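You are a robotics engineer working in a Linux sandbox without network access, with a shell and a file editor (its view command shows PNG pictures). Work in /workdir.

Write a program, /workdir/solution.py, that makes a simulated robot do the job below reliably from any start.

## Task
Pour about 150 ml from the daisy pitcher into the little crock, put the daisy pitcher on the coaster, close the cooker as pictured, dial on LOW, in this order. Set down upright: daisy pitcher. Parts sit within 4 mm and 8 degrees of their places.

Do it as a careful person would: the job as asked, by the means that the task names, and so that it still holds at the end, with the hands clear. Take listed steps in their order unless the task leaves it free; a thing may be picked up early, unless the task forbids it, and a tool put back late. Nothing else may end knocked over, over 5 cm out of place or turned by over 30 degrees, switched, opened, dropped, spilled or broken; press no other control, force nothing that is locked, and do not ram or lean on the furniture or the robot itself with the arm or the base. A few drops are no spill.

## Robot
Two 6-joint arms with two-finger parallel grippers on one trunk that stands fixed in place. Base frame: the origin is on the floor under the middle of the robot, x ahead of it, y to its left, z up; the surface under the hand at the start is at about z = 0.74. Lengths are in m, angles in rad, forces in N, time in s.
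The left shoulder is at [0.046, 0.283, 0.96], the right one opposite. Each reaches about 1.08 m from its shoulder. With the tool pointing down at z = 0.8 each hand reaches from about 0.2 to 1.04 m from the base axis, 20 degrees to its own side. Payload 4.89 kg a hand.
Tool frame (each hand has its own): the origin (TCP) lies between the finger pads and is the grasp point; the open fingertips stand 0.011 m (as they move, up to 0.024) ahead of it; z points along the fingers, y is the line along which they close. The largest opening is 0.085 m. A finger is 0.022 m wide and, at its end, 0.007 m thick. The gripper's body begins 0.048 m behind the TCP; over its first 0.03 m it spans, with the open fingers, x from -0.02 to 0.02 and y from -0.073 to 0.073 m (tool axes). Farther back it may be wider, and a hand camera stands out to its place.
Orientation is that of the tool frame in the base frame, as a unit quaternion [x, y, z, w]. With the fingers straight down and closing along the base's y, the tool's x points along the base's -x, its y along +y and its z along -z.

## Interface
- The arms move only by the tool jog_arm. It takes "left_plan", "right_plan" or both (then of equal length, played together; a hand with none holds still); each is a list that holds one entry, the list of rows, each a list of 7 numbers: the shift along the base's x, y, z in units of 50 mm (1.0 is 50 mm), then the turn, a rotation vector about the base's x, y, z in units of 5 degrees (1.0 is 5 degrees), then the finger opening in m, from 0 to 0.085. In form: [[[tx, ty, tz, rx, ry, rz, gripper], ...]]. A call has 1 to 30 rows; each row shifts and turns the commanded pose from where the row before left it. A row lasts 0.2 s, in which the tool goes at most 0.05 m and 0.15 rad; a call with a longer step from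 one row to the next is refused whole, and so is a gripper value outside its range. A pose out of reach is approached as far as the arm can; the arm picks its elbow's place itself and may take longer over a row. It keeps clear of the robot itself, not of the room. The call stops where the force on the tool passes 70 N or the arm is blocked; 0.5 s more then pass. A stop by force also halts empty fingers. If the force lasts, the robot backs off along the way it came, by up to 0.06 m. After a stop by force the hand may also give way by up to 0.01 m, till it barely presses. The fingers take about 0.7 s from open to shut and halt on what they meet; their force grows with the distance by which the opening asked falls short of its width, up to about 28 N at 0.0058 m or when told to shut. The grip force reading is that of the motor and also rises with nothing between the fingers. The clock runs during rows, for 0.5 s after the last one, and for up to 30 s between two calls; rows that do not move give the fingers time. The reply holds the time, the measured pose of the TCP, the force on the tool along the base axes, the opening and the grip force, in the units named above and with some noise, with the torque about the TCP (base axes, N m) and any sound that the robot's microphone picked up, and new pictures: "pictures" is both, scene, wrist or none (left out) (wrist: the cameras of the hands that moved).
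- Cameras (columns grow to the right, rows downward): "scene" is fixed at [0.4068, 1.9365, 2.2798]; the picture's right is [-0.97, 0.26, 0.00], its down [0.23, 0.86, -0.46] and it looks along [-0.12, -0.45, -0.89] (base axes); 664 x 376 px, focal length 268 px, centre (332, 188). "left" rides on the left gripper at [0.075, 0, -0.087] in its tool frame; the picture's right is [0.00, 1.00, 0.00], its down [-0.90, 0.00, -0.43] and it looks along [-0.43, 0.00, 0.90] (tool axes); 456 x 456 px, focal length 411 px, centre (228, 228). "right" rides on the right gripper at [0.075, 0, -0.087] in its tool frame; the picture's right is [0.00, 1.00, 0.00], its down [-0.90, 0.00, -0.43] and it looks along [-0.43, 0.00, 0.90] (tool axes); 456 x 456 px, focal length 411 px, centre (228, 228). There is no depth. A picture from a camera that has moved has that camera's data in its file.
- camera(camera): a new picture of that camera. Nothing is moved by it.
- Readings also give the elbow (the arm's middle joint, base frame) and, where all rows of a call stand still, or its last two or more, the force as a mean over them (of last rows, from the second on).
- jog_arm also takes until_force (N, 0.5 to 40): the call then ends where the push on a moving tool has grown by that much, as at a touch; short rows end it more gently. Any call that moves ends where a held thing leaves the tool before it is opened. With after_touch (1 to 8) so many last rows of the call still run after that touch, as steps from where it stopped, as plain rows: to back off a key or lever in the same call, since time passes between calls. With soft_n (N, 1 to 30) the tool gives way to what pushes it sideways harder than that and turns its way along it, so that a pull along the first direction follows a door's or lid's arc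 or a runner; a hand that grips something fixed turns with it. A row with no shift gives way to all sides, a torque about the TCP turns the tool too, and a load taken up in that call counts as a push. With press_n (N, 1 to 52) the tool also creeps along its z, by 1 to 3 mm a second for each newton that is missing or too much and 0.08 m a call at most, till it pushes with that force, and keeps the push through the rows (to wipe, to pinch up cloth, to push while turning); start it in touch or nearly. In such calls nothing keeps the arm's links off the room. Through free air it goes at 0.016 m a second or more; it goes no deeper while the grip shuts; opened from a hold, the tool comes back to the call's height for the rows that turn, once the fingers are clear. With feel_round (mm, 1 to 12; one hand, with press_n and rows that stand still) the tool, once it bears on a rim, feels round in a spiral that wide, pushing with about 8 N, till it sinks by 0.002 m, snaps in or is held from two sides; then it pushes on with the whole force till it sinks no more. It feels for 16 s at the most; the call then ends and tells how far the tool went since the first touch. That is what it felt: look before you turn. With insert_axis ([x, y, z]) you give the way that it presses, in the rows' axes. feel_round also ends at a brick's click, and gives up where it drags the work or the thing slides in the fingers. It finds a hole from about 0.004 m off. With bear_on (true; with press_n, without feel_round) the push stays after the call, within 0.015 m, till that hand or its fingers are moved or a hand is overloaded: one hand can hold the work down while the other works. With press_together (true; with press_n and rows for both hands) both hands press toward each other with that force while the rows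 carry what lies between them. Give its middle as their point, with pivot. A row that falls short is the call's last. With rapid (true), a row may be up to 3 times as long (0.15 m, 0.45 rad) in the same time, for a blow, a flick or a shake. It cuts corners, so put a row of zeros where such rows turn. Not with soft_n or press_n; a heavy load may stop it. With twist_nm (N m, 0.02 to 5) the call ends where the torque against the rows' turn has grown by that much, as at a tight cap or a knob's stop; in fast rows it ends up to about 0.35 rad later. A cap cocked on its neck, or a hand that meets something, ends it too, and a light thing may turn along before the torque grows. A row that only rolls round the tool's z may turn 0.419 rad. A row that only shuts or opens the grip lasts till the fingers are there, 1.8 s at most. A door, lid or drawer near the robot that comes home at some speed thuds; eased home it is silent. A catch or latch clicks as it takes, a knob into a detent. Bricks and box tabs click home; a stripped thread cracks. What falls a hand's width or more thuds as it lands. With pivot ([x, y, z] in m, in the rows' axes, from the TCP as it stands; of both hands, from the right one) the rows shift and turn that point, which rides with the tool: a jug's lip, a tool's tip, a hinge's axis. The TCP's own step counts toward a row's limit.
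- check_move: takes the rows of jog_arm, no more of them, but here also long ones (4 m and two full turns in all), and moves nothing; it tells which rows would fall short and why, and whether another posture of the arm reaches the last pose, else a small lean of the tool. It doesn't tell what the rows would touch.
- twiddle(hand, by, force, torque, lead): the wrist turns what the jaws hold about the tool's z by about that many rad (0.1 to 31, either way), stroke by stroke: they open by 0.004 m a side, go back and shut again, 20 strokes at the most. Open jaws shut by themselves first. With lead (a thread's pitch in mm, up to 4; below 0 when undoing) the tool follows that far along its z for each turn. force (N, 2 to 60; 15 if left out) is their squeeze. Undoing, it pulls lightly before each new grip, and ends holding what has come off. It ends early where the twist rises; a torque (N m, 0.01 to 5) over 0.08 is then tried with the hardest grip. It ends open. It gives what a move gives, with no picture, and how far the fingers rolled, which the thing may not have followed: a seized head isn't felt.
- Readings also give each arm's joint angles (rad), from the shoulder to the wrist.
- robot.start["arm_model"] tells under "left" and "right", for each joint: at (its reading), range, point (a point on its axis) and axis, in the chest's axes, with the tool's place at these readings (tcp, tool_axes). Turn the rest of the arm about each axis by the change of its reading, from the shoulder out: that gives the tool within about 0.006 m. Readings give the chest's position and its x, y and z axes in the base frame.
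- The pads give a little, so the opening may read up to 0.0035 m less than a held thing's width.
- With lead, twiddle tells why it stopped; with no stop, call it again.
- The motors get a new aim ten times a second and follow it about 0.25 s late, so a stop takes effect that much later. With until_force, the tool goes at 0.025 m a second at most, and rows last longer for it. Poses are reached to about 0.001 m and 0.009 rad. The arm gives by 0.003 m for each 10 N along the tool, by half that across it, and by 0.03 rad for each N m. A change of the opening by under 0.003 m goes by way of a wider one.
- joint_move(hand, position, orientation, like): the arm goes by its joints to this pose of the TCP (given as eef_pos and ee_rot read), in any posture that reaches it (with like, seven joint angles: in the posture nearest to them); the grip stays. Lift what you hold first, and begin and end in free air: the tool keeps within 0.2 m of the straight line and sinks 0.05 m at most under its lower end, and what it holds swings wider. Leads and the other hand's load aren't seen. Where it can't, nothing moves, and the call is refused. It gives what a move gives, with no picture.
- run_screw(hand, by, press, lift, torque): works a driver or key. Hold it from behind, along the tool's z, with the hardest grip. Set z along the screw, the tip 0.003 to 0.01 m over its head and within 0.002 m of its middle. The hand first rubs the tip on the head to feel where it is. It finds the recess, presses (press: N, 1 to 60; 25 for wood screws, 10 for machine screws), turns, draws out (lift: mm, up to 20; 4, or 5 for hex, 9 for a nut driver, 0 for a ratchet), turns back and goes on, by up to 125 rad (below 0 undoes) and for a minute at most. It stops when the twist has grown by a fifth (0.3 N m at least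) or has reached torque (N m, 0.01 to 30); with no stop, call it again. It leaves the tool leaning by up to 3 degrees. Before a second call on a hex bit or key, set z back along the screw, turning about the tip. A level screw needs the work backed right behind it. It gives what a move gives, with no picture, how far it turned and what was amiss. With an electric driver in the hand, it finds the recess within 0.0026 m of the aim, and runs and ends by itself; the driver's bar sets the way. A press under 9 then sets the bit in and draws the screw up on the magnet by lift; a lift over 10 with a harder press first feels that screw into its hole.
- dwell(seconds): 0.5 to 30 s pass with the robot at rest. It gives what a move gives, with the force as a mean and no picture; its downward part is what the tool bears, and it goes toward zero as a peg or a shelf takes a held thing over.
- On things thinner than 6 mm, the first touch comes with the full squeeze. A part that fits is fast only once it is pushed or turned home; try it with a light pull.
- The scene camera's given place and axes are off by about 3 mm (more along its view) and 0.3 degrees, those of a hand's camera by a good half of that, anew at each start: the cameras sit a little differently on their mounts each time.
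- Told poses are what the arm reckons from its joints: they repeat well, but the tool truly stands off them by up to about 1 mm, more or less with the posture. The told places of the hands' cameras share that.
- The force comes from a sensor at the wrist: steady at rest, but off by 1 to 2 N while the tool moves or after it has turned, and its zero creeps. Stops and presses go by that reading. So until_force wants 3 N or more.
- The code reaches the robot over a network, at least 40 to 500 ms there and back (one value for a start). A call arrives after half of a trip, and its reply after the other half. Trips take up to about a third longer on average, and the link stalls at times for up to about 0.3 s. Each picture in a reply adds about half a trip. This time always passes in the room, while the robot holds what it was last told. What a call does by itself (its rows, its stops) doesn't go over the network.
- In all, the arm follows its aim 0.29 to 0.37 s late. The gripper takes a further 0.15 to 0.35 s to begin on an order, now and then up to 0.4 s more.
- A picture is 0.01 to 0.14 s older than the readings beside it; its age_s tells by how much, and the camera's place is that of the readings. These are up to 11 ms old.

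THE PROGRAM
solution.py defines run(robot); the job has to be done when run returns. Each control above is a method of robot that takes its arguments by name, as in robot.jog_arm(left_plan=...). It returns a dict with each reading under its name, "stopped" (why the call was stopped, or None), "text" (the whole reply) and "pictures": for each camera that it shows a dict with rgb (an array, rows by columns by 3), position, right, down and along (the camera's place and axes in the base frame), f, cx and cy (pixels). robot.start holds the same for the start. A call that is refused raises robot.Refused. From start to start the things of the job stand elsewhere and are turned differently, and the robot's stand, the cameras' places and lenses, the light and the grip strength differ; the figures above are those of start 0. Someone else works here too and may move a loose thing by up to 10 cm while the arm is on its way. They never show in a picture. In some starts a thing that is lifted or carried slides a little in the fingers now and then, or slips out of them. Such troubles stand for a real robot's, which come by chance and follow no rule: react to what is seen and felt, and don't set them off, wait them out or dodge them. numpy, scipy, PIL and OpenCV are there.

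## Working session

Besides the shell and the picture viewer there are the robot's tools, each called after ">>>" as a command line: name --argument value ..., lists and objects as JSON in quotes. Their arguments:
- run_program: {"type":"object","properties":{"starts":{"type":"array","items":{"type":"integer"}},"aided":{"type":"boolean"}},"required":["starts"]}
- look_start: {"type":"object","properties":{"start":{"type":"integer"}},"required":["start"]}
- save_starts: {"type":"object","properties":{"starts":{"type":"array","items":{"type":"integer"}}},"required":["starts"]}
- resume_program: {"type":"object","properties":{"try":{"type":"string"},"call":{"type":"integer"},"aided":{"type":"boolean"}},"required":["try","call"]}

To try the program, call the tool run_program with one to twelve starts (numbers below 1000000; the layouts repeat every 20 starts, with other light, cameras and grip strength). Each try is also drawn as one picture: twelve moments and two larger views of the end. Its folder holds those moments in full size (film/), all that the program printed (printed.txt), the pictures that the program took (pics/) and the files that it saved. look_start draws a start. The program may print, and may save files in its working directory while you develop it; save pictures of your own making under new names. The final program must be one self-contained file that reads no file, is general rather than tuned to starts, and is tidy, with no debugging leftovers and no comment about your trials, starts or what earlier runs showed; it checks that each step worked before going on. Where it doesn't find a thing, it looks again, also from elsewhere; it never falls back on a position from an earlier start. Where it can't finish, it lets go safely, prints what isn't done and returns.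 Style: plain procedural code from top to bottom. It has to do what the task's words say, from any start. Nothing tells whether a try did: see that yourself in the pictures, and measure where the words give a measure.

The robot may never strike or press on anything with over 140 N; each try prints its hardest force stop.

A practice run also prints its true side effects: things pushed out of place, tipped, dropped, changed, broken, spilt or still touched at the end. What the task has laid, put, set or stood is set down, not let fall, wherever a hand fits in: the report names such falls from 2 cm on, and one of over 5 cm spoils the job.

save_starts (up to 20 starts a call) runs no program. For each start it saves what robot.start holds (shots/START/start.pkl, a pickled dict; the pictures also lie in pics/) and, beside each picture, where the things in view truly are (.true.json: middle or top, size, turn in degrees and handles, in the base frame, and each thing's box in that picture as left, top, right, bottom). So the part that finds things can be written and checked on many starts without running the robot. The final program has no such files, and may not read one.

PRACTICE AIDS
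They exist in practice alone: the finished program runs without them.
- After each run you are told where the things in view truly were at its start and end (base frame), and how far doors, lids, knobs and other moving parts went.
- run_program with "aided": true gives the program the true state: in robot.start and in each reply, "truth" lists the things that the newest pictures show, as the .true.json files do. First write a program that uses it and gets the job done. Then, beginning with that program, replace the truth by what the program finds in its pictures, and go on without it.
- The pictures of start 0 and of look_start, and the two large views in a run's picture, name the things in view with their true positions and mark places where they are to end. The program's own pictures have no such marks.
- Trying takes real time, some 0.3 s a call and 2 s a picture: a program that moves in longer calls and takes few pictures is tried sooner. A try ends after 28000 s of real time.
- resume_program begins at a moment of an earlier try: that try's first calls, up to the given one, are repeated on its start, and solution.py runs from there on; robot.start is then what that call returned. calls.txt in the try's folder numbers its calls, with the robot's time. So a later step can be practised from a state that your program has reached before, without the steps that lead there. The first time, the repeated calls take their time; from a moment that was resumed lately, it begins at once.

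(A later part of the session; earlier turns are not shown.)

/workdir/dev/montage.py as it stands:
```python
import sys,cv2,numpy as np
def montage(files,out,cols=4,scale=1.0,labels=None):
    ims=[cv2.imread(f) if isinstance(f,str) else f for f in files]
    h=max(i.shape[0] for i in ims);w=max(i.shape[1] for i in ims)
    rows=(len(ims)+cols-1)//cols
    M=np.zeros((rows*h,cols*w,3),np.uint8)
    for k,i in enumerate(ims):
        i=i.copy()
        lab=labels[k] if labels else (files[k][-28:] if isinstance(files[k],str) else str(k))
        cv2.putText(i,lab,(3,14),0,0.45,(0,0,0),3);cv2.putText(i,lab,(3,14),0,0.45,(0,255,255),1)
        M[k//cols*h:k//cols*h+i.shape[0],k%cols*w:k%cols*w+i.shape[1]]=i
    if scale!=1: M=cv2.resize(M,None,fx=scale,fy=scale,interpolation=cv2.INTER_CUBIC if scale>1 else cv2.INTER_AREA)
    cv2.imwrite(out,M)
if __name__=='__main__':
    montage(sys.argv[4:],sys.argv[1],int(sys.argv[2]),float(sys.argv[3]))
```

>>> run_program --starts '[160,161,166,168,170,171,174,175,178,179]'

```text
start 160: the program ran to its end; ended at 543 s after 194 calls; force stops 0; side effects: none; picture: runs/022_start160/film.png
truly, at the start (base frame, m): daisy pitcher middle [0.828, -0.072, 0.8], turned 155.0 degrees; little crock middle [0.718, 0.102, 0.811], turned -135.0 degrees; coaster top [0.799, 0.339, 0.746], turned 45.0 degrees; little slow cooker middle [0.698, 0.123, 0.788], turned -135.0 degrees; lid seal middle [0.561, -0.053, 0.764], turned -138.0 degrees; little cooker lid middle [0.437, 0.055, 0.775], turned -134.0 degrees; dial thermometer middle [0.694, -0.08, 0.755], turned 52.0 degrees; right lid clip middle [0.64, 0.024, 0.833], turned to 70.0 degrees (shut 0.0, open 70.0); left lid clip middle [0.796, 0.18, 0.833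], turned to 70.0 degrees (shut 0.0, open 70.0); little cooker dial middle [0.646, 0.175, 0.777], turned to 0.0 degrees (shut 0.0, open 180.0); drying board middle [0.537, -0.027, 0.767], turned -138.0 degrees
truly, at the end (base frame, m): daisy pitcher middle [0.802, 0.322, 0.806], turned 95.0 degrees; little crock middle [0.717, 0.102, 0.811], turned -135.0 degrees; coaster top [0.799, 0.339, 0.746], turned 45.0 degrees; little slow cooker middle [0.697, 0.123, 0.788], turned -135.0 degrees; lid seal middle [0.718, 0.102, 0.852], turned -138.0 degrees; little cooker lid middle [0.716, 0.103, 0.871], turned -141.0 degrees; dial thermometer middle [0.715, 0.103, 0.85], turned -136.0 degrees
truly, parts that move: right lid clip turns from 0 (shut) to 70 (open) degrees: 70 at the start, -0 to 70 on the way, -0 at the end; left lid clip turns from 0 (shut) to 70 (open) degrees: 70 at the start, -0 to 70 on the way, -0 at the end; little cooker dial turns from 0 (shut) to 180 (open) degrees: 0 at the start, 0 to 90.5 on the way, 90.5 at the end
#62 Poured about 151 ml.
#194 The job is done.

start 161: the program ran to its end; ended at 493 s after 183 calls; force stops 0; side effects: none; picture: runs/022_start161/film.png
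truly, at the start (base frame, m): daisy pitcher middle [0.836, -0.079, 0.8], turned -128.0 degrees; little crock middle [0.647, -0.11, 0.811], turned -135.0 degrees; coaster top [0.728, 0.127, 0.746], turned 45.0 degrees; little slow cooker middle [0.627, -0.09, 0.788], turned -135.0 degrees; lid seal middle [0.462, -0.316, 0.764], turned -135.0 degrees; little cooker lid middle [0.352, -0.18, 0.775], turned -145.0 degrees; dial thermometer middle [0.554, -0.424, 0.755], turned -123.0 degrees; right lid clip middle [0.569, -0.188, 0.833], turned to 70.0 degrees (shut 0.0, open 70.0); little cooker dial middle [0.575, -0.038, 0.777], turned to 0.0 degrees (shut 0.0, open 180.0); drying board middle [0.438, -0.291, 0.767], turned -135.0 degrees; left lid clip middle [0.725, -0.032, 0.833], turned to 70.0 degrees (shut 0.0, open 70.0); slow cooker leaflet middle [0.824, -0.465, 0.873], turned -150.0 degrees
truly, at the end (base frame, m): daisy pitcher middle [0.734, 0.144, 0.806], turned -108.0 degrees; little crock middle [0.646, -0.111, 0.811], turned -135.0 degrees; coaster top [0.728, 0.127, 0.746], turned 45.0 degrees; little slow cooker middle [0.626, -0.091, 0.788], turned -135.0 degrees; little cooker lid middle [0.647, -0.11, 0.871], turned -145.0 degrees; dial thermometer middle [0.647, -0.109, 0.85], turned -131.0 degrees
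truly, parts that move: right lid clip turns from 0 (shut) to 70 (open) degrees: 70 at the start, -0 to 70 on the way, 0 at the end; little cooker dial turns from 0 (shut) to 180 (open) degrees: 0 at the start, 0 to 90.4 on the way, 90.4 at the end; left lid clip turns from 0 (shut) to 70 (open) degrees: 70 at the start, -0 to 70 on the way, -0 at the end
#43 Poured about 147 ml.
#183 The job is done.

start 166: the program ran to its end; ended at 617 s after 220 calls; force stops 0; side effects: none; picture: runs/022_start166/film.png
truly, at the start (base frame, m): daisy pitcher middle [0.895, 0.171, 0.8], turned 154.0 degrees; little crock middle [0.753, 0.067, 0.811], turned -135.0 degrees; coaster top [0.834, 0.304, 0.746], turned 45.0 degrees; little slow cooker middle [0.733, 0.087, 0.788], turned -135.0 degrees; lid seal middle [0.615, -0.108, 0.764], turned -138.0 degrees; little cooker lid middle [0.471, 0.006, 0.775], turned 135.0 degrees; dial thermometer middle [0.658, -0.208, 0.76], turned 148.0 degrees
truly, at the end (base frame, m): daisy pitcher middle [0.831, 0.287, 0.806], turned 73.0 degrees; little crock middle [0.752, 0.067, 0.811], turned -135.0 degrees; coaster top [0.834, 0.304, 0.746], turned 45.0 degrees; little slow cooker middle [0.732, 0.087, 0.788], turned -135.0 degrees; lid seal middle [0.753, 0.068, 0.852], turned -138.0 degrees; little cooker lid middle [0.75, 0.068, 0.871], turned 134.0 degrees; dial thermometer middle [0.75, 0.067, 0.85], turned -137.0 degrees
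truly, parts that move: right lid clip turns from 0 (shut) to 70 (open) degrees: 70 at the start, -0 to 70 on the way, -0 at the end; left lid clip turns from 0 (shut) to 70 (open) degrees: 70 at the start, -0 to 70 on the way, 0 at the end; little cooker dial turns from 0 (shut) to 180 (open) degrees: 0 at the start, 0 to 90.5 on the way, 90.5 at the end
#63 Poured about 149 ml.
#220 The job is done.

start 168: the program ran to its end; ended at 622 s after 242 calls; force stops 0; side effects: none; picture: runs/022_start168/film.png
truly, at the start (base frame, m): daisy pitcher middle [0.82, 0.155, 0.8], turned -153.0 degrees; little crock middle [0.647, 0.032, 0.811], turned -135.0 degrees; coaster top [0.728, 0.269, 0.746], turned 45.0 degrees; little slow cooker middle [0.627, 0.052, 0.788], turned -135.0 degrees; lid seal middle [0.491, -0.155, 0.764], turned -133.0 degrees; little cooker lid middle [0.316, -0.064, 0.774], turned -38.0 degrees; dial thermometer middle [0.44, 0.07, 0.755], turned 144.0 degrees; right lid clip middle [0.569, -0.046, 0.833], turned to 70.0 degrees (shut 0.0, open 70.0); left lid clip middle [0.725, 0.11, 0.833], turned to 70.0 degrees (shut 0.0, open 70.0); coaster middle [0.728, 0.269, 0.743], turned -135.0 degrees
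truly, at the end (base frame, m): daisy pitcher middle [0.744, 0.262, 0.806], turned 157.0 degrees; little crock middle [0.645, 0.031, 0.811], turned -135.0 degrees; coaster top [0.728, 0.268, 0.746], turned 45.0 degrees; little slow cooker middle [0.627, 0.051, 0.788], turned -135.0 degrees; lid seal middle [0.646, 0.03, 0.852], turned -138.0 degrees; little cooker lid middle [0.647, 0.031, 0.871], turned -38.0 degrees; dial thermometer middle [0.646, 0.03, 0.85], turned -134.0 degrees
truly, parts that move: right lid clip turns from 0 (shut) to 70 (open) degrees: 70 at the start, -0 to 70 on the way, -0 at the end; left lid clip turns from 0 (shut) to 70 (open) degrees: 70 at the start, -0 to 70 on the way, -0 at the end; little cooker dial turns from 0 (shut) to 180 (open) degrees: 0 at the start, 0 to 90.5 on the way, 90.5 at the end
#39 Trouble: the pitcher has slid in the fingers.
#68 Trouble: the level in the pitcher can't be seen.
#103 Poured about 151 ml.
#128 Trouble: the seal slipped out of the fingers.
#242 The job is done.

start 170: the program ran to its end; ended at 742 s after 264 calls; force stops 0; side effects: none; picture: runs/022_start170/film.png
truly, at the start (base frame, m): daisy pitcher middle [0.937, 0.099, 0.8], turned -144.0 degrees; little crock middle [0.788, -0.039, 0.811], turned -135.0 degrees; coaster top [0.87, 0.198, 0.746], turned 45.0 degrees; little slow cooker middle [0.768, -0.019, 0.788], turned -135.0 degrees; lid seal middle [0.591, -0.218, 0.764], turned -136.0 degrees; little cooker lid middle [0.439, -0.12, 0.775], turned -77.0 degrees; dial thermometer middle [0.818, -0.207, 0.75], turned 18.0 degrees
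truly, at the end (base frame, m): daisy pitcher middle [0.853, 0.195, 0.806], turned 19.0 degrees; little crock middle [0.788, -0.04, 0.811], turned -136.0 degrees; coaster top [0.87, 0.198, 0.746], turned 45.0 degrees; little slow cooker middle [0.768, -0.02, 0.788], turned -136.0 degrees; lid seal middle [0.789, -0.04, 0.852], turned -137.0 degrees; little cooker lid middle [0.789, -0.039, 0.871], turned -82.0 degrees; dial thermometer middle [0.789, -0.039, 0.85], turned -137.0 degrees
truly, parts that move: right lid clip turns from 0 (shut) to 70 (open) degrees: 70 at the start, -0 to 70 on the way, -0 at the end; left lid clip turns from 0 (shut) to 70 (open) degrees: 70 at the start, 0 to 70 on the way, 0 at the end; little cooker dial turns from 0 (shut) to 180 (open) degrees: 0 at the start, 0 to 90.5 on the way, 90.5 at the end
#59 Trouble: the pitcher has slid in the fingers.
#88 Trouble: the pitcher has slid in the fingers.
#116 Poured about 143 ml.
#264 The job is done.

start 171: the program ran to its end; ended at 501 s after 176 calls; force stops 0; side effects: none; picture: runs/022_start171/film.png
truly, at the start (base frame, m): daisy pitcher middle [0.852, 0.132, 0.8], turned -125.0 degrees; little crock middle [0.682, -0.004, 0.811], turned -135.0 degrees; coaster top [0.764, 0.233, 0.746], turned 45.0 degrees; little slow cooker middle [0.662, 0.016, 0.788], turned -135.0 degrees; lid seal middle [0.51, -0.179, 0.764], turned -135.0 degrees; little cooker lid middle [0.393, -0.036, 0.775], turned -29.0 degrees; dial thermometer middle [0.703, -0.2, 0.75], turned 161.0 degrees; right lid clip middle [0.604, -0.082, 0.833], turned to 70.0 degrees (shut 0.0, open 70.0); drying board middle [0.485, -0.154, 0.767], turned -135.0 degrees; little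 cooker dial middle [0.61, 0.068, 0.777], turned to 0.0 degrees (shut 0.0, open 180.0)
truly, at the end (base frame, m): daisy pitcher middle [0.769, 0.25, 0.806], turned -105.0 degrees; little crock middle [0.682, -0.004, 0.811], turned -136.0 degrees; coaster top [0.764, 0.233, 0.746], turned 45.0 degrees; little slow cooker middle [0.662, 0.016, 0.788], turned -136.0 degrees; lid seal middle [0.683, -0.004, 0.852], turned -134.0 degrees; little cooker lid middle [0.682, -0.004, 0.871], turned -31.0 degrees; dial thermometer middle [0.682, -0.004, 0.85], turned -136.0 degrees
truly, parts that move: right lid clip turns from 0 (shut) to 70 (open) degrees: 70 at the start, -0 to 70 on the way, -0 at the end; little cooker dial turns from 0 (shut) to 180 (open) degrees: 0 at the start, 0 to 90.5 on the way, 90.5 at the end; left lid clip turns from 0 (shut) to 70 (open) degrees: 70 at the start, -0 to 70 on the way, -0 at the end
#47 Poured about 147 ml.
#176 The job is done.

start 174: the program ran to its end; ended at 608 s after 221 calls; force stops 0; side effects: none; picture: runs/022_start174/film.png
truly, at the start (base frame, m): daisy pitcher middle [0.847, 0.227, 0.8], turned -120.0 degrees; little crock middle [0.647, 0.032, 0.811], turned -135.0 degrees; coaster top [0.728, 0.269, 0.746], turned 45.0 degrees; little slow cooker middle [0.627, 0.052, 0.788], turned -135.0 degrees; lid seal middle [0.464, -0.136, 0.764], turned -130.0 degrees; little cooker lid middle [0.356, 0.027, 0.774], turned -49.0 degrees; dial thermometer middle [0.674, -0.122, 0.75], turned 51.0 degrees; right lid clip middle [0.569, -0.046, 0.833], turned to 70.0 degrees (shut 0.0, open 70.0); drying board middle [0.438, -0.114, 0.767], turned -130.0 degrees; left lid clip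 middle [0.725, 0.11, 0.833], turned to 70.0 degrees (shut 0.0, open 70.0); little cooker dial middle [0.575, 0.104, 0.777], turned to 0.0 degrees (shut 0.0, open 180.0)
truly, at the end (base frame, m): daisy pitcher middle [0.735, 0.284, 0.806], turned -110.0 degrees; little crock middle [0.646, 0.031, 0.811], turned -136.0 degrees; coaster top [0.728, 0.269, 0.746], turned 45.0 degrees; little slow cooker middle [0.626, 0.052, 0.788], turned -136.0 degrees; lid seal middle [0.647, 0.031, 0.852], turned -130.0 degrees; little cooker lid middle [0.648, 0.03, 0.871], turned -53.0 degrees; dial thermometer middle [0.648, 0.03, 0.85], turned -138.0 degrees; second light switch rocker middle [0.722, -0.67, 1.193], turned to 7.0 degrees (shut -7.0, open 7.0); light switch rocker middle [0.741, -0.651, 1.193], turned to 7.0 degrees (shut -7.0, open 7.0)
truly, parts that move: right lid clip turns from 0 (shut) to 70 (open) degrees: 70 at the start, -0 to 70 on the way, -0 at the end; left lid clip turns from 0 (shut) to 70 (open) degrees: 70 at the start, -0 to 70 on the way, -0 at the end; little cooker dial turns from 0 (shut) to 180 (open) degrees: 0 at the start, 0 to 90.4 on the way, 90.4 at the end; second light switch rocker turns from -7 (shut) to 7 (open) degrees: 7 at the start, 7 to 7 on the way, 7 at the end; light switch rocker turns from -7 (shut) to 7 (open) degrees: 7 at the start, 7 to 7 on the way, 7 at the end
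#40 Trouble: the pitcher has slid in the fingers.
#67 Trouble: the pitcher has slid in the fingers.
#95 Poured about 150 ml.
#221 The job is done.

start 175: the program ran to its end; ended at 591 s after 221 calls; force stops 0; side effects: none; picture: runs/022_start175/film.png
truly, at the start (base frame, m): daisy pitcher middle [1.007, 0.039, 0.8], turned -129.0 degrees; little crock middle [0.824, -0.004, 0.811], turned -135.0 degrees; coaster top [0.905, 0.233, 0.746], turned 45.0 degrees; little slow cooker middle [0.804, 0.016, 0.788], turned -135.0 degrees; lid seal middle [0.637, -0.179, 0.764], turned -130.0 degrees; little cooker lid middle [0.528, -0.086, 0.775], turned -130.0 degrees; dial thermometer middle [0.794, -0.233, 0.755], turned 120.0 degrees; right lid clip middle [0.746, -0.082, 0.833], turned to 70.0 degrees (shut 0.0, open 70.0)
truly, at the end (base frame, m): daisy pitcher middle [0.908, 0.25, 0.806], turned -104.0 degrees; little crock middle [0.823, -0.004, 0.811], turned -135.0 degrees; coaster top [0.905, 0.233, 0.746], turned 45.0 degrees; little slow cooker middle [0.803, 0.016, 0.788], turned -135.0 degrees; little cooker lid middle [0.823, -0.003, 0.871], turned -130.0 degrees; dial thermometer middle [0.824, -0.004, 0.85], turned -136.0 degrees
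truly, parts that move: right lid clip turns from 0 (shut) to 70 (open) degrees: 70 at the start, -0 to 70 on the way, -0 at the end; little cooker dial turns from 0 (shut) to 180 (open) degrees: 0 at the start, 0 to 90.5 on the way, 90.5 at the end; left lid clip turns from 0 (shut) to 70 (open) degrees: 70 at the start, 0 to 70 on the way, 0 at the end
#63 Poured about 149 ml.
#221 The job is done.

start 178: the program ran to its end; ended at 556 s after 189 calls; force stops 0; side effects: none; picture: runs/022_start178/film.png
truly, at the start (base frame, m): daisy pitcher middle [0.851, 0.133, 0.8], turned -160.0 degrees; little crock middle [0.682, -0.004, 0.811], turned -135.0 degrees; coaster top [0.764, 0.233, 0.746], turned 45.0 degrees; little slow cooker middle [0.662, 0.016, 0.788], turned -135.0 degrees; lid seal middle [0.511, -0.189, 0.764], turned -146.0 degrees; little cooker lid middle [0.402, -0.035, 0.775], turned 110.0 degrees; dial thermometer middle [0.571, -0.319, 0.755], turned -75.0 degrees; right lid clip middle [0.604, -0.082, 0.833], turned to 70.0 degrees (shut 0.0, open 70.0)
truly, at the end (base frame, m): daisy pitcher middle [0.749, 0.233, 0.806], turned -6.0 degrees; little crock middle [0.681, -0.004, 0.811], turned -135.0 degrees; coaster top [0.764, 0.233, 0.746], turned 45.0 degrees; little slow cooker middle [0.661, 0.017, 0.788], turned -135.0 degrees; lid seal middle [0.682, -0.005, 0.852], turned -145.0 degrees; little cooker lid middle [0.682, -0.004, 0.871], turned 109.0 degrees; dial thermometer middle [0.683, -0.005, 0.85], turned -136.0 degrees
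truly, parts that move: right lid clip turns from 0 (shut) to 70 (open) degrees: 70 at the start, -0 to 70 on the way, -0 at the end; left lid clip turns from 0 (shut) to 70 (open) degrees: 70 at the start, -0 to 70 on the way, -0 at the end; little cooker dial turns from 0 (shut) to 180 (open) degrees: 0 at the start, 0 to 90.5 on the way, 90.5 at the end
#62 Poured about 150 ml.
#189 The job is done.

start 179: the program ran to its end; ended at 523 s after 181 calls; force stops 0; side effects: none; picture: runs/022_start179/film.png
truly, at the start (base frame, m): daisy pitcher middle [0.837, 0.224, 0.8], turned -131.0 degrees; little crock middle [0.647, 0.032, 0.811], turned -135.0 degrees; coaster top [0.728, 0.269, 0.746], turned 45.0 degrees; little slow cooker middle [0.627, 0.052, 0.788], turned -135.0 degrees; lid seal middle [0.475, -0.143, 0.764], turned -138.0 degrees; little cooker lid middle [0.361, -0.022, 0.775], turned -126.0 degrees; dial thermometer middle [0.716, -0.178, 0.75], turned 149.0 degrees; right lid clip middle [0.569, -0.046, 0.833], turned to 70.0 degrees (shut 0.0, open 70.0); left lid clip middle [0.725, 0.11, 0.833], turned to 70.0 degrees (shut 0.0, open 70.0); drying board middle [0.451, -0.117, 0.767], turned -138.0 degrees; little cooker dial middle [0.575, 0.104, 0.777], turned to 0.0 degrees (shut 0.0, open 180.0)
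truly, at the end (base frame, m): daisy pitcher middle [0.734, 0.284, 0.806], turned -106.0 degrees; little crock middle [0.646, 0.031, 0.811], turned -136.0 degrees; coaster top [0.728, 0.269, 0.746], turned 45.0 degrees; little slow cooker middle [0.626, 0.052, 0.788], turned -136.0 degrees; lid seal middle [0.646, 0.031, 0.852], turned -139.0 degrees; little cooker lid middle [0.647, 0.031, 0.871], turned -127.0 degrees; dial thermometer middle [0.646, 0.03, 0.85], turned -136.0 degrees
truly, parts that move: right lid clip turns from 0 (shut) to 70 (open) degrees: 70 at the start, -0 to 70 on the way, -0 at the end; left lid clip turns from 0 (shut) to 70 (open) degrees: 70 at the start, -0 to 70 on the way, -0 at the end; little cooker dial turns from 0 (shut) to 180 (open) degrees: 0 at the start, 0 to 90.5 on the way, 90.5 at the end
#41 Poured about 151 ml.
#87 Trouble: the grip on the lid failed.
#181 The job is done.
```

```bash
cd /workdir && cp -r parts parts_022 && python3 dev/margins.py 022
```

```text
F fit_thermometer>fit_thermometer>lower n20 med -1.04 | -10.23(161.148) -9.63(174.196) -7.01(171.148)
F pour>lift_pitcher>take n63 med -0.62 | -9.68(175.28) -6.53(175.47) -5.32(170.26)
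F pour>pour>tip_pitcher n88 med -1.26 | -15.26(168.64) -14.17(168.66) -4.33(160.60)
F shut_clips>shut_clip>set_grip n58 med -3.77 | -10.09(178.126) -9.55(174.160) -9.44(179.119)
F shut_clips>shut_clips>shut_clip n98 med -0.82 | -15.49(174.159) -14.85(161.108) -11.11(178.125)
F turn_dial>turn_dial n40 med -0.86 | -8.76(175.215) -4.11(161.177) -3.00(171.170)
best_of fit_thermometer n10 med 0.91 | 0.83(168#221) 0.83(171#152) 0.84(160#172)
best_of shut_clips n90 med 0.86 | 0.31(168#174) 0.33(175#126) 0.34(178#117)
best_of turn_dial n20 med 0.84 | 0.72(168#233) 0.73(160#185) 0.76(161#174)
best_of twist_thermometer n22 med 0.94 | 0.81(178#178) 0.82(160#183) 0.82(161#171)
confirm coaster put_pitcher_on_coaster:watch n10 med 0.85 | 0.82(160#65) 0.84(161#46) 0.84(168#106)
confirm cooker fit_lid: n10 med 0.85 | 0.82(160#120) 0.84(168#172) 0.84(178#115)
confirm cooker fit_lid:watch n10 med 0.77 | 0.56(160#112) 0.62(174#143) 0.74(171#94)
confirm cooker fit_seal: n10 med 0.88 | 0.86(166#101) 0.86(168#151) 0.86(174#130)
confirm cooker fit_seal:watch n10 med 0.69 | 0.64(171#74) 0.66(160#90) 0.68(174#122)
confirm cooker pour:watch n16 med 0.72 | 0.45(170#50) 0.46(170#107) 0.57(160#52)
confirm cooker shut_clips:inspect_cooker n30 med 0.88 | 0.82(160#122) 0.84(168#174) 0.84(171#103)
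confirm lid fit_lid:take n11 med 0.88 | 0.75(160#105) 0.83(166#107) 0.83(174#136)
confirm lid fit_thermometer:aim_at_knob n10 med 0.65 | 0.54(166#188) 0.57(168#213) 0.61(171#144)
confirm pitcher pour:take n21 med 0.95 | 0.78(175#26) 0.85(166#23) 0.88(160#28)
confirm pitcher put_pitcher_on_coaster: n10 med 0.93 | 0.87(160#74) 0.90(170#129) 0.91(161#56)
confirm seal fit_seal:take n11 med 0.84 | 0.74(166#87) 0.81(168#137) 0.81(174#115)
confirm thermometer fit_thermometer:take n11 med 0.78 | 0.68(178#151) 0.70(161#135) 0.74(166#161)
lower fit_lid n10 med -1.10 | -1.90(175#120) -1.80(160#115) -1.80(170#170)
lower fit_seal n10 med -2.40 | -4.20(175#98) -3.20(178#91) -3.10(166#97)
lower fit_thermometer n11 med -0.60 | -3.50(168#217) -1.90(175#192) -1.10(161#148)
lower pour n5 med -0.60 | -2.40(178#34) -1.10(175#38) -0.60(166#33)
lower put_back n6 med -1.05 | -11.90(168#75) -1.10(168#45) -1.10(170#65)
lower put_pitcher_on_coaster n10 med -0.30 | -0.80(166#75) -0.60(171#56) -0.50(168#112)
sight lid True n51 med 0.94 | 0.87(170#214) 0.88(160#147) 0.88(174#132)
sight pitcher True n21 med 0.95 | 0.89(168#79) 0.90(171#22) 0.93(161#21)
sight seal True n22 med 0.89 | 0.78(166#101) 0.80(161#78) 0.84(178#95)
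sight thermometer True n11 med 0.84 | 0.75(174#176) 0.77(161#126) 0.80(170#216)
support fit_thermometer n10 med 0.97 | 0.93(166#198) 0.95(161#152) 0.95(168#221)
support shut_clips n20 med 0.96 | 0.62(170#197) 0.87(175#148) 0.91(179#126)
support turn_dial n20 med 0.89 | 0.88(168#233) 0.88(170#255) 0.88(171#167)
support twist_thermometer n22 med 0.93 | 0.69(179#163) 0.72(170#252) 0.72(174#204)
```

View /workdir/runs/022_start170/film.png

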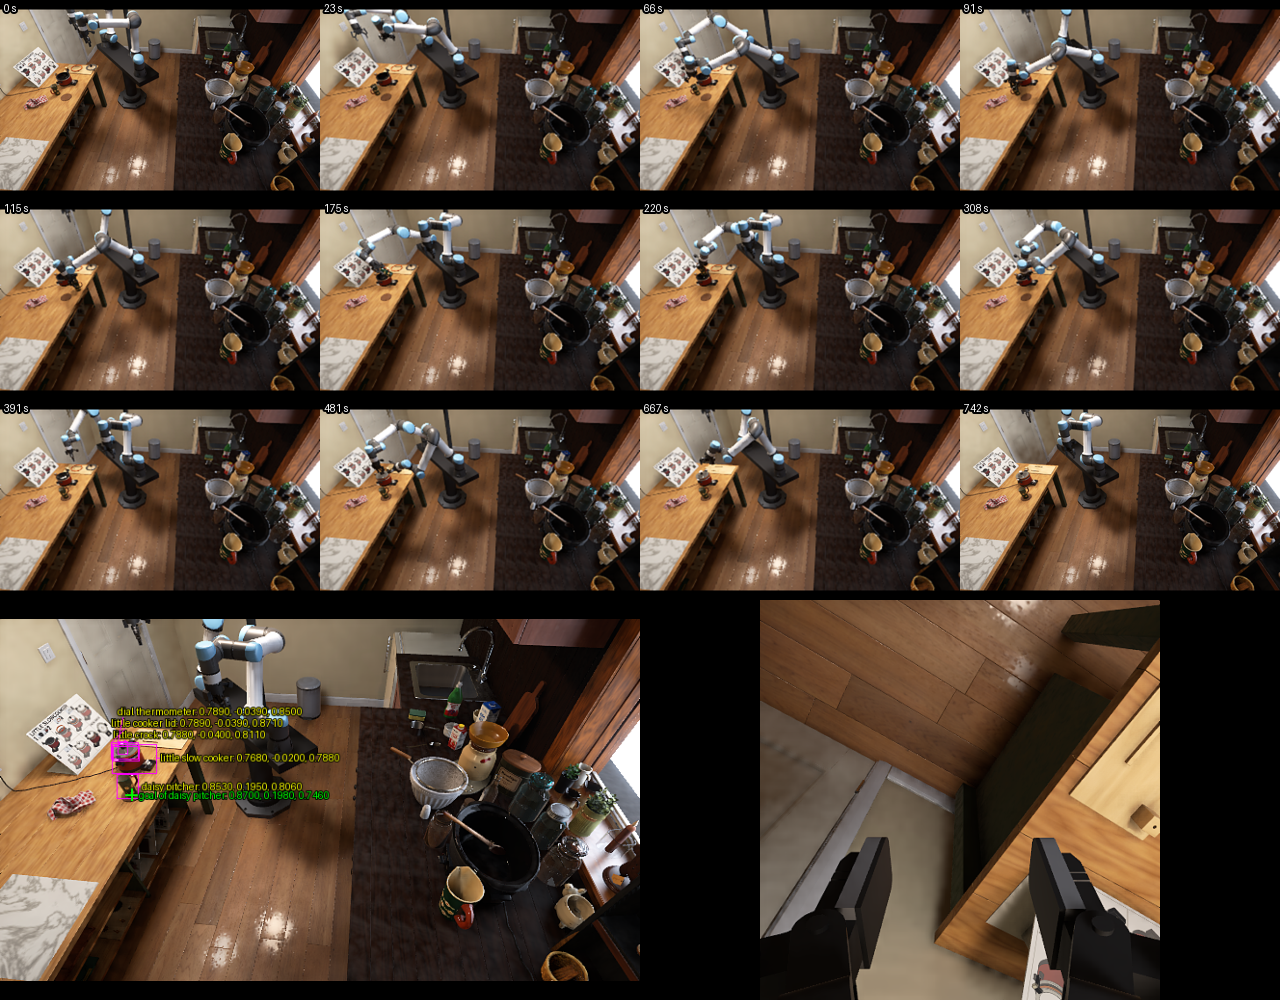

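```bash
cd /workdir && grep -E "^(  \.|#)(3[5-9]|4[0-6]|6[0-9]|7[0-9]|9[5-9]|10[0-3]) " runs/022_start168/log.txt | cut -c1-190
```

```text
  .35 93.4 l9 [0.7002, 0.0469, 0.9522] F[-0.6, -1.7, -4.5] w0.0579 21 pour>tip_pitcher 
  .36 100.1 l30 [0.688, 0.0434, 0.9163] F[-0.6, -2.4, -6.6] w0.0579 20 pour>tip_pitcher 
  .37 102.5 l8 [0.688, 0.0434, 0.9163] F[-0.4, -2.4, -6.5] w0.0579 21 pour>tip_pitcher 
  .38 107.4 l21 [0.6916, 0.0446, 0.9723] F[-0.4, -0.6, -4.0] w0.0579 21 pour>tip_pitcher 
  .39 108.4 l1 [0.6916, 0.0446, 0.9723] F[-0.2, -0.5, -4.0] w0.0579 20 pour>tip_pitcher>measure_milk>inspect_pitcher 
#39 108 check_hold pitcher sup [0.74] d[-14.2  -0.1  -2.4] r[-0.  20.4  0. ]  (0.3s)
#39 108 trace_mouth d[-14.   -2.9  -3.5] r[  3.9 -18.6   0.2] (0.0s)
#39 108 inspect_pitcher 178 ml  (0.4s)
#39 108 tip_pitcher [-163.5   33.    80.5] -> 178 (0.5s)
#39 108 PRINT Trouble: the pitcher has slid in the fingers.
  .40 110.6 l5 [0.6991, 0.0481, 0.9857] F[-0.1, -1.0, -4.9] w0.0579 21 put_back>raise_pitcher 
  .41 112.9 l8 [0.7989, 0.1429, 0.9855] F[-0.7, -0.6, -5.0] w0.0579 21 put_back>stand_pitcher>carry_pitcher 
  .42 115.1 l7 [0.7992, 0.1431, 0.8758] F[-0.3, -0.1, -4.9] w0.0579 21 put_back>stand_pitcher 
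  .43 116.0 l1 [0.7991, 0.1431, 0.8758] F[-0.3, -0.6, -4.4] w0.0579 20 put_back>stand_pitcher>inspect_pitcher 
#43 116 check_hold pitcher sup [0.67] d[-0.  0. -0.] r[-0.   0.   0.4]  (0.3s)
#43 116 trace_mouth d[-0.  -0.1 -0.1] r[ 0.1 -0.4  0.5] (0.0s)
#43 116 inspect_pitcher 176 ml  (0.4s)
  .44 117.6 l2 [0.7992, 0.143, 0.8451] F[-0.2, -0.4, -4.1] w0.0579 21 put_back>stand_pitcher>lower 
  .45 120.3 l14 [0.7993, 0.1432, 0.8342] F[0.0, -0.4, -2.1] w0.0579 21 put_back>stand_pitcher>lower ['stopped in row 11 (left hand): the force on the tool changed by as much as was asked; th
#45 120 lower short -1.1 (0.0s)
  .46 122.5 l4 [0.7993, 0.1432, 0.8342] F[0.0, -0.1, -0.4] w0.0851 0 put_back>stand_pitcher>release>set_grip 
  .60 155.2 l2 [0.6939, 0.0328, 0.9842] F[0.3, -1.3, -3.6] w0.0579 21 pour>carry_pitcher 
  .61 156.2 l1 [0.694, 0.0328, 0.9844] F[0.7, -1.2, -3.7] w0.0579 20 pour>measure_milk>inspect_pitcher 
#61 156 check_hold pitcher sup [0.88] d[-0.3  0.2  1.3] r[-0.   0.   0.1]  (0.3s)
#61 156 trace_mouth d[ 0.3 -0.2 -1.3] r[ 0.1 -0.6 -0. ] (0.0s)
#61 156 inspect_pitcher 176 ml  (0.4s)
  .62 157.5 l1 [0.695, 0.0324, 0.9716] F[-0.8, -1.2, -4.0] w0.0579 21 pour>tip_pitcher 
  .63 160.1 l9 [0.7034, 0.0321, 0.9474] F[-0.4, -1.6, -4.7] w0.0579 21 pour>tip_pitcher 
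  .64 166.8 l30 [0.6894, 0.0327, 0.9261] F[-1.6, -2.3, 10.5] w0.0579 21 pour>tip_pitcher 
  .65 169.0 l7 [0.6895, 0.0327, 0.9261] F[-2.0, -2.1, 10.0] w0.0579 21 pour>tip_pitcher 
  .66 173.9 l21 [0.6956, 0.0319, 0.9631] F[-0.2, -0.9, -4.0] w0.0570 18 pour>tip_pitcher 
  .67 174.9 l1 [0.6956, 0.0319, 0.9631] F[-0.2, -0.9, -3.7] w0.0570 17 pour>tip_pitcher>measure_milk>inspect_pitcher 
#67 175 check_hold pitcher sup [-0.08] d[0. 0. 0.] r[0. 0. 0.]  (0.3s)
#67 175 trace_mouth None (0.0s)
#67 175 inspect_pitcher None ml  (0.3s)
  .68 176.2 l1 [0.6956, 0.0319, 0.963] F[-0.3, -0.9, -3.8] w0.0570 18 pour>tip_pitcher>measure_milk>inspect_pitcher 
#68 176 check_hold pitcher sup [-0.08] d[0. 0. 0.] r[0. 0. 0.]  (0.3s)
#68 176 trace_mouth None (0.0s)
#68 176 inspect_pitcher None ml  (0.3s)
#68 176 PRINT Trouble: the level in the pitcher can't be seen.
  .69 177.7 l2 [0.6967, 0.0325, 0.9853] F[-0.1, -0.9, -3.9] w0.0570 18 put_back>raise_pitcher 
  .70 180.2 l9 [0.805, 0.1465, 0.9853] F[-0.4, -0.9, -4.4] w0.0570 18 put_back>stand_pitcher>carry_pitcher 
  .71 182.4 l7 [0.8056, 0.1468, 0.8749] F[0.2, -0.6, -3.3] w0.0570 18 put_back>stand_pitcher 
  .72 183.3 l1 [0.8056, 0.1468, 0.875] F[-0.1, -0.1, -3.4] w0.0570 18 put_back>stand_pitcher>inspect_pitcher 
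#72 183 check_hold pitcher sup [0.33] d[-11.8  -0.2  -7.8] r[-0.3 40.6  0.3]  (0.3s)
#72 183 trace_mouth None (0.0s)
#72 183 inspect_pitcher None ml  (0.3s)
  .73 186.2 l9 [0.811, 0.1529, 0.8407] F[0.2, -1.1, -4.8] w0.0570 18 put_back>stand_pitcher>lower 
  .74 187.2 l1 [0.8119, 0.1517, 0.8405] F[-0.1, -0.9, -5.0] w0.0570 18 put_back>stand_pitcher>lower>settle 
  .75 190.7 l14 [0.8118, 0.1522, 0.8188] F[0.0, 0.0, -3.7] w0.0570 18 put_back>stand_pitcher>lower 
#75 191 lower short -11.9 (0.0s)
  .76 193.1 l4 [0.8118, 0.1522, 0.8187] F[-0.1, -0.3, -0.1] w0.0851 0 put_back>stand_pitcher>release>set_grip 
  .77 194.6 l4 [0.793, 0.1376, 0.8958] F[0.2, 0.3, -0.6] w0.0851 0 put_back>stand_pitcher>release 
  .78 197.3 l9 [0.8201, 0.1733, 0.9488] F[0.3, 1.1, 0.2] w0.0851 0 pour>find>look_at>travel 
  .79 198.3 l1 [0.8201, 0.1732, 0.9489] F[0.1, 0.9, 0.7] w0.0851 0 pour>find>look_at 
#79 198 sight pitcher 0.89 [0.8238 0.1616 0.8614]  (0.6s)
#79 198 plan_pouring_grip left z[ 0.3716  0.1654 -0.9135] (0.1s)
  .95 240.9 l7 [0.6878, 0.0141, 0.9176] F[-1.2, -4.3, -4.7] w0.0570 21 pour>tip_pitcher 
  .96 245.8 l21 [0.6907, 0.0124, 0.9707] F[-0.4, -0.9, -2.3] w0.0570 20 pour>tip_pitcher 
  .97 246.8 l1 [0.6907, 0.0124, 0.9707] F[-0.3, -0.9, -2.4] w0.0570 20 pour>tip_pitcher>measure_milk>inspect_pitcher 
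#97 247 check_hold pitcher sup [0.74] d[-3.9 -0.2 -0.6] r[-1.1  0.   2.4]  (0.3s)
#97 247 trace_mouth d[-3.6 -1.3 -0.6] r[ 1.8 -4.1 -1.1] (0.0s)
#97 247 inspect_pitcher 45 ml  (0.4s)
#97 247 tip_pitcher [157.   36.1  80.5] -> 54 (0.6s)
  .98 248.1 l1 [0.6883, 0.0131, 0.9711] F[-0.5, -1.3, -2.5] w0.0570 20 pour>tip_pitcher 
  .99 252.3 l17 [0.6936, 0.0103, 0.9212] F[-0.7, -3.8, -4.0] w0.0570 20 pour>tip_pitcher 
  .100 257.6 l23 [0.6863, 0.0135, 0.9157] F[-1.2, -3.8, -4.4] w0.0570 20 pour>tip_pitcher 
  .101 262.6 l21 [0.6887, 0.0126, 0.9718] F[-0.3, -1.1, -2.4] w0.0570 20 pour>tip_pitcher 
  .102 263.5 l1 [0.6887, 0.0126, 0.9717] F[-0.6, -1.0, -2.2] w0.0570 20 pour>tip_pitcher>measure_milk>inspect_pitcher 
#102 264 check_hold pitcher sup [0.71] d[-0.1  0.   0.2] r[ 0.1 -0.  -0.4]  (0.3s)
#102 264 trace_mouth d[-0.1 -0.  -0.3] r[-0.1  0.2 -0.3] (0.0s)
#102 264 inspect_pitcher 28 ml  (0.4s)
#102 264 tip_pitcher [157.   64.1  80.5] -> 29 (0.5s)
  .103 265.1 l2 [0.689, 0.0127, 0.9846] F[-0.6, -1.1, -3.0] w0.0570 20 pour>raise_pitcher 
#103 265 PRINT Poured about 151 ml.
```

```bash
cd /workdir && grep -E "^(  \.|#)(8[0-9]|9[0-5]) " runs/022_start179/log.txt | cut -c1-220
```

```text
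  .80 240.0 l1 [0.3878, -0.0065, 0.909] F[0.1, 0.2, -0.4] w0.0851 0 fit_lid>fit_part>find>look_at 
#80 240 sight lid 0.96 [ 0.3615 -0.0216  0.8   ]  (1.8s)
  .81 248.2 l26 [0.4075, 0.5131, 1.2202] F[-1.2, -0.6, -0.3] w0.0851 0 fit_lid>fit_part>lay_on_crock>take>reach>park>travel 
  .82 250.3 r4 [0.4077, -0.5127, 1.2201] F[-0.5, 0.2, 0.1] w0.0602 0 fit_lid>fit_part>lay_on_crock>take>reach>set_grip 
  .83 257.0 r29 [0.3615, -0.0221, 0.8763] F[0.7, -0.3, 0.4] w0.0602 0 fit_lid>fit_part>lay_on_crock>take>reach>travel 
  .84 258.1 r1 [0.3617, -0.0221, 0.8764] F[0.6, -0.1, 0.5] w0.0602 0 fit_lid>fit_part>lay_on_crock>take 
#84 258 confirm lid True sup 0.90 d[ 0.1 -0.4  0. ]  (0.1s)
  .85 259.6 r2 [0.3613, -0.0213, 0.8473] F[0.9, -0.4, -0.2] w0.0602 0 fit_lid>fit_part>lay_on_crock>take 
  .86 262.1 r9 [0.361, -0.022, 0.8186] F[-0.2, 0.8, 1.7] w0.0602 0 fit_lid>fit_part>lay_on_crock>take ['stopped in row 8 (right hand): the force on the tool changed by as much as was asked; the commanded pose now l']
  .87 263.6 r3 [0.362, -0.0222, 0.8759] F[-0.4, 0.0, -0.1] w0.0602 0 fit_lid>fit_part>lay_on_crock>take 
#87 264 PRINT Trouble: the grip on the lid failed.
  .88 266.3 r8 [0.3913, -0.0214, 0.9088] F[-0.8, 0.5, -1.0] w0.0848 0 fit_lid>fit_part>find>look_at>travel 
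  .89 267.4 r1 [0.3914, -0.0213, 0.9088] F[-0.7, 0.3, -1.2] w0.0848 0 fit_lid>fit_part>find>look_at 
#89 267 sight lid 0.93 [ 0.3872 -0.0362  0.8002]  (1.9s)
  .90 271.6 r4 [0.3914, -0.0213, 0.9088] F[-0.9, 0.4, -1.2] w0.0602 0 fit_lid>fit_part>lay_on_crock>take>reach>set_grip 
  .91 273.9 r7 [0.3874, -0.0363, 0.8762] F[-0.6, 0.3, 0.3] w0.0602 0 fit_lid>fit_part>lay_on_crock>take>reach>travel 
  .92 275.0 r1 [0.3874, -0.0364, 0.8762] F[-0.7, 0.3, 0.1] w0.0602 0 fit_lid>fit_part>lay_on_crock>take 
#92 275 confirm lid True sup 0.85 d[0.3 0.  0. ]  (0.1s)
  .93 276.5 r2 [0.388, -0.0364, 0.8479] F[-0.6, 0.1, 0.3] w0.0602 0 fit_lid>fit_part>lay_on_crock>take 
  .94 279.2 r9 [0.3874, -0.0362, 0.8056] F[-0.5, 0.0, 0.0] w0.0602 0 fit_lid>fit_part>lay_on_crock>take 
  .95 281.7 r4 [0.3873, -0.0363, 0.8055] F[-0.9, -0.3, 0.2] w0.0275 44 fit_lid>fit_part>lay_on_crock>take>set_grip 
```

```bash
cd /workdir && cat dev/looks.py; cat dev/env.py; for s in 170 174; do grep -E "check_hold pitcher|tip_pitcher \[|PRINT|trace_mouth" runs/022_start$s/log.txt | cut -c1-120; echo; done
```

```text
exec(open('/workdir/dev/env.py').read())
# usage: looks.py PAT 'condition on d,n' [max]
ims=[]
for n,D in data(sys.argv[1]):
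    for d in D:
        if 'mount' not in d['state'] or not eval(sys.argv[2]): continue
        v=restore(d);it=[(outline_of(k),p) for k,p in scene.items() if k in SEARCH]
        it+=[(OUTLINES[k],pose_of(h)@p) for h,(k,p) in state['held'].items()]+[(LEAFLET,p) for k,p in scene.items() if k=='leaflet']
        im=draw(v,it if len(sys.argv)<5 else []);cv2.putText(im,'%s #%d %s %s'%(n[9:],d['n'],d['hand'][0],d['label'][-30:]),(5,16),0,.5,(255,255,255),1);ims.append(im)
print(len(ims));tile(ims[:int(sys.argv[3])],W=1830)
import sys,glob,json,time,pickle;sys.path.insert(0,'/workdir/dev')
import util
from montage import montage
for f in sorted(glob.glob('/workdir/parts/*.py')): exec(compile(open(f).read(),f,'exec'))
np.set_printoptions(precision=4,suppress=True,linewidth=200)
def start(s):
    class R: start=pickle.load(open(f'/workdir/shots/{s}/start.pkl','rb'))
    state.clear();begin(R);scene.clear();return R.start
def data(pat='012'):
    for f in sorted(glob.glob(f'/workdir/runs/{pat}*/data.pkl')):
        D=pickle.load(open(f,'rb'))
        for d in D:
            if d['pic']['rgb'].ndim<3: d['pic']['rgb']=cv2.imdecode(d['pic']['rgb'],1)
        yield f.split('/')[-2],D
def restore(d):
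    if 'readings' not in state: start(0)
    scene.clear();scene.update(d['scene']);state.update(__import__('copy').deepcopy(d['state']));state['readings']=reply(d);state.setdefault('came by',{h:[] for h in HANDS});return view_of(reply(d),d['hand'])
def bgr(d,g=1): return (255*(d['pic']['rgb'][:,:,::-1]/255.)**g).astype(np.uint8)
def reply(d): return dict(d['readings'],pictures={d['hand']:d['pic']})
def draw(view,items,scale=1,gain=150):
    im=np.clip(view['colours'][...,2::-1]*np.array([.5,.75,1.1])*gain,0,255);im=(im*(.6+.4*view['colours'][...,3:])).astype(np.uint8)
    im=cv2.resize(im,None,fx=scale,fy=scale,interpolation=cv2.INTER_CUBIC)
    for o,p in items:
        c,seen=contrasts(view,o,p[None],2.0)
        X=apply(p,o[:,:3]);X=X+o[:,6:7]*unit(np.cross(X-eye(view),o[:,3:6]@p[:3,:3].T))
        for q,v,s in zip(project(view,X),c[0],seen[0]):
            if np.abs(q).max()<2000: cv2.circle(im,tuple(int(x) for x in (q+.5)*scale),1,(255,0,0) if not s else (0,255,0) if v>.5 else (0,255,255) if v>.2 else (255,0,255),-1)
    return im
def cal(D):
    start(0)
    for h in HANDS: calibrate(h,[reply(d) for d in D if d['hand']==h][:2])
def tposes(T):
    g=lambda n:np.array(T[n].get('centre',T[n].get('top')));Y=lambda n:T[n]['yaw'];o={}
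    if 'little crock' in T:o['cooker']=frame(at_height(g('little crock'),CROCK_TOP),UP,heading(Y('little crock')-90))
    if 'daisy pitcher' in T:y=Y('daisy pitcher');o['pitcher']=frame(g('daisy pitcher')+.06*UP+.0175*heading(y),UP,heading(y))
    if 'coaster' in T:o['coaster']=shifted(np.eye(4),at_height(g('coaster'),COASTER_TOP))
    if 'little cooker lid' in T:o['lid']=shifted(np.eye(4),g('little cooker lid')+.025*UP)
    if 'lid seal' in T:o['seal']=shifted(np.eye(4),g('lid seal')+.004*UP)
    if 'dial thermometer' in T:
        t=T['dial thermometer'];a=heading(t['yaw']-90)*np.sin(np.radians(t.get('tilt',0)))+UP*np.cos(np.radians(t.get('tilt',0)))
        y=heading(t['yaw']+180.);o['thermometer']=frame(g('dial thermometer')+a*.053,np.cross(-a,y),-a)
    if 'slow cooker leaflet' in T:o['leaflet']=frame(at_height(g("slow cooker leaflet"),TABLE)+.095*heading(Y("slow cooker leaflet")-90),UP,heading(Y('slow cooker leaflet')-90))
    if 'drying board' in T:o['board']=frame(at_height(g('drying board'),.795),UP,heading(Y('drying board')-90))
    return o
def rect(v,P,z,ur,vr,res=.25,grid=10,ax=(0,1,2)):
    c=v['camera'];p=dict(position=c[:3,3],right=c[:3,0],down=c[:3,1],along=c[:3,2],f=v['f'],cx=228,cy=228,rgb=np.clip(v['colours'][...,:3]*[200,140,80],0,255).astype(np.uint8))
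    return util.rect(p,P[:3,3]+z*P[:3,ax[2]],P[:3,ax[0]],P[:3,ax[1]],ur,vr,res,grid,.7)
def tile(ims,path='/workdir/view/a.png',W=1800):
    rows=[[]]
    for i in ims:
        if sum(j.shape[1] for j in rows[-1])+i.shape[1]>W: rows.append([])
        rows[-1].append(i)
    rows=[np.hstack([np.pad(i,((0,max(j.shape[0] for j in r)-i.shape[0]),(0,0),(0,0))) for i in r]) for r in rows]
    w=max(r.shape[1] for r in rows);cv2.imwrite(path,np.vstack([np.pad(r,((0,0),(0,w-r.shape[1]),(0,0))) for r in rows]))
def fake(f,w=.0852):
    p=util.load(f);h='left' if 'left' in f else 'right'
    t=frame(np.array(p['position']),p['along'],np.array(p['right']))@np.linalg.inv(MOUNT)
    return {'pictures':{h:p},h+'_eef_pos':t[:3,3],h+'_grip_width':w},h
#31 106 check_hold pitcher sup [0.66] d[-0.2  0.1  1.1] r[-0.2  0.   0.5]  (0.3s)
#31 106 trace_mouth d[-0.1  0.2 -1.1] r[ 0.1  0.3 -0.2] (0.0s)
#53 164 check_hold pitcher sup [0.89] d[-0.8 -0.1  0.4] r[ 0.1  0.  -0.2]  (0.3s)
#53 164 trace_mouth d[-0.4  0.1 -0.8] r[0.  0.5 0.3] (0.0s)
#59 184 check_hold pitcher sup [0.76] d[-13.   -0.1  -4.6] r[-0.2 18.3  0.2]  (0.3s)
#59 184 trace_mouth d[-13.3   0.2  -4. ] r[ -0.1 -17.7  -0.4] (0.0s)
#59 184 tip_pitcher [-51.3  32.4  80.3] -> 132 (0.5s)
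#59 184 PRINT Trouble: the pitcher has slid in the fingers.
#63 192 check_hold pitcher sup [0.56] d[0. 0. 0.] r[-0.  0.  0.]  (0.3s)
#63 192 trace_mouth d[ 0.1 -0.  -0. ] r[ 0.  -0.5  0. ] (0.0s)
#83 247 check_hold pitcher sup [0.83] d[-0.5  0.   0.8] r[-0.2 -0.   0.2]  (0.3s)
#83 247 trace_mouth d[ 0.1 -0.  -1. ] r[-0.   0.5 -0.3] (0.0s)
#88 265 check_hold pitcher sup [0.73] d[-13.1   0.   -4.5] r[ 0.1 19.  -0.1]  (0.3s)
#88 265 trace_mouth d[-13.3  -0.1  -4.1] r[  0.1 -18.7   0.1] (0.0s)
#88 265 tip_pitcher [-61.3  48.5  80.3] -> 135 (0.5s)
#88 265 PRINT Trouble: the pitcher has slid in the fingers.
#92 274 check_hold pitcher sup [0.54] d[ 0.2  0.  -0.1] r[-0.1 -0.   0.3]  (0.3s)
#92 274 trace_mouth d[-0.  0. -0.] r[-0.   0.1  0.1] (0.0s)
#110 317 check_hold pitcher sup [0.83] d[-0.8  0.3  1.7] r[-0.1 -0.   0.1]  (0.3s)
#110 317 trace_mouth d[ 0.4 -0.3 -1.9] r[-0.   0.6 -0. ] (0.0s)
#115 335 check_hold pitcher sup [0.77] d[-0.1  0.   0.1] r[ 0. -0. -0.]  (0.3s)
#115 335 trace_mouth d[-0.2 -0.  -0. ] r[ 0.  -1.3  0.1] (0.0s)
#115 335 tip_pitcher [-61.6  48.8  80.3] -> 38 (0.5s)
#116 337 PRINT Poured about 143 ml.
#123 360 check_hold pitcher sup [0.75] d[-0.1  0.   0. ] r[-0.1 -0.   0.1]  (0.3s)
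#123 360 trace_mouth d[ 0.2 -0.  -0.1] r[ 0.   1.5 -0.1] (0.0s)
#264 742 PRINT The job is done.

#34 106 check_hold pitcher sup [0.88] d[0.4 0.1 0.1] r[ 0. -0. -0.]  (0.2s)
#34 106 trace_mouth d[ 0.4 -0.1  0.1] r[-0.   0.   0.1] (0.0s)
#40 125 check_hold pitcher sup [0.78] d[-13.7  -0.   -3.2] r[-0.1 20.3  0.1]  (0.3s)
#40 125 trace_mouth d[-13.8   0.   -4. ] r[ -0.  -18.3  -0.1] (0.0s)
#40 125 tip_pitcher [-105.1   33.    80.5] -> 131 (0.5s)
#40 125 PRINT Trouble: the pitcher has slid in the fingers.
#44 134 check_hold pitcher sup [0.74] d[-0.  0. -0.] r[-0.   0.   0.2]  (0.3s)
#44 134 trace_mouth d[-0.  -0.  -0.1] r[ 0.  -0.1 -0. ] (0.0s)
#62 176 check_hold pitcher sup [0.87] d[0.3 0.1 0.9] r[-0.2 -0.   0.4]  (0.3s)
#62 176 trace_mouth d[ 0.7 -0.2 -0.7] r[-0.   0.1 -0.2] (0.0s)
#67 194 check_hold pitcher sup [0.78] d[-14.2   0.1  -3.1] r[ 0.1 21.7 -0.1]  (0.3s)
#67 194 trace_mouth d[-14.2  -0.1  -4.2] r[  0.1 -19.3   0.1] (0.0s)
#67 194 tip_pitcher [-105.2   50.8   80.5] -> 135 (0.5s)
#67 194 PRINT Trouble: the pitcher has slid in the fingers.
#71 203 check_hold pitcher sup [0.73] d[-0.1 -0.   0.1] r[-0. -0.  0.]  (0.3s)
#71 203 trace_mouth d[-0.   0.  -0.2] r[ 0.  -0.5  0. ] (0.0s)
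#89 245 check_hold pitcher sup [0.87] d[0.7 0.2 1. ] r[ 0.  0. -0.]  (0.3s)
#89 245 trace_mouth d[ 1.1 -0.2 -0.5] r[-0.   0.3 -0.4] (0.0s)
#94 262 check_hold pitcher sup [0.81] d[-0.1  0.   0.1] r[ 0.1  0.  -0.1]  (0.3s)
#94 262 trace_mouth d[-0.  -0.  -0.1] r[ 0.  -0.1 -0.1] (0.0s)
#94 262 tip_pitcher [-109.8   51.    80.5] -> 31 (0.5s)
#95 264 PRINT Poured about 150 ml.
#102 286 check_hold pitcher sup [0.77] d[-0.  -0.   0.1] r[ 0.2  0.  -0.3]  (0.3s)
#102 286 trace_mouth d[-0.1  0.   0. ] r[ 0.  -0.5  0.1] (0.0s)
#221 608 PRINT The job is done.
```

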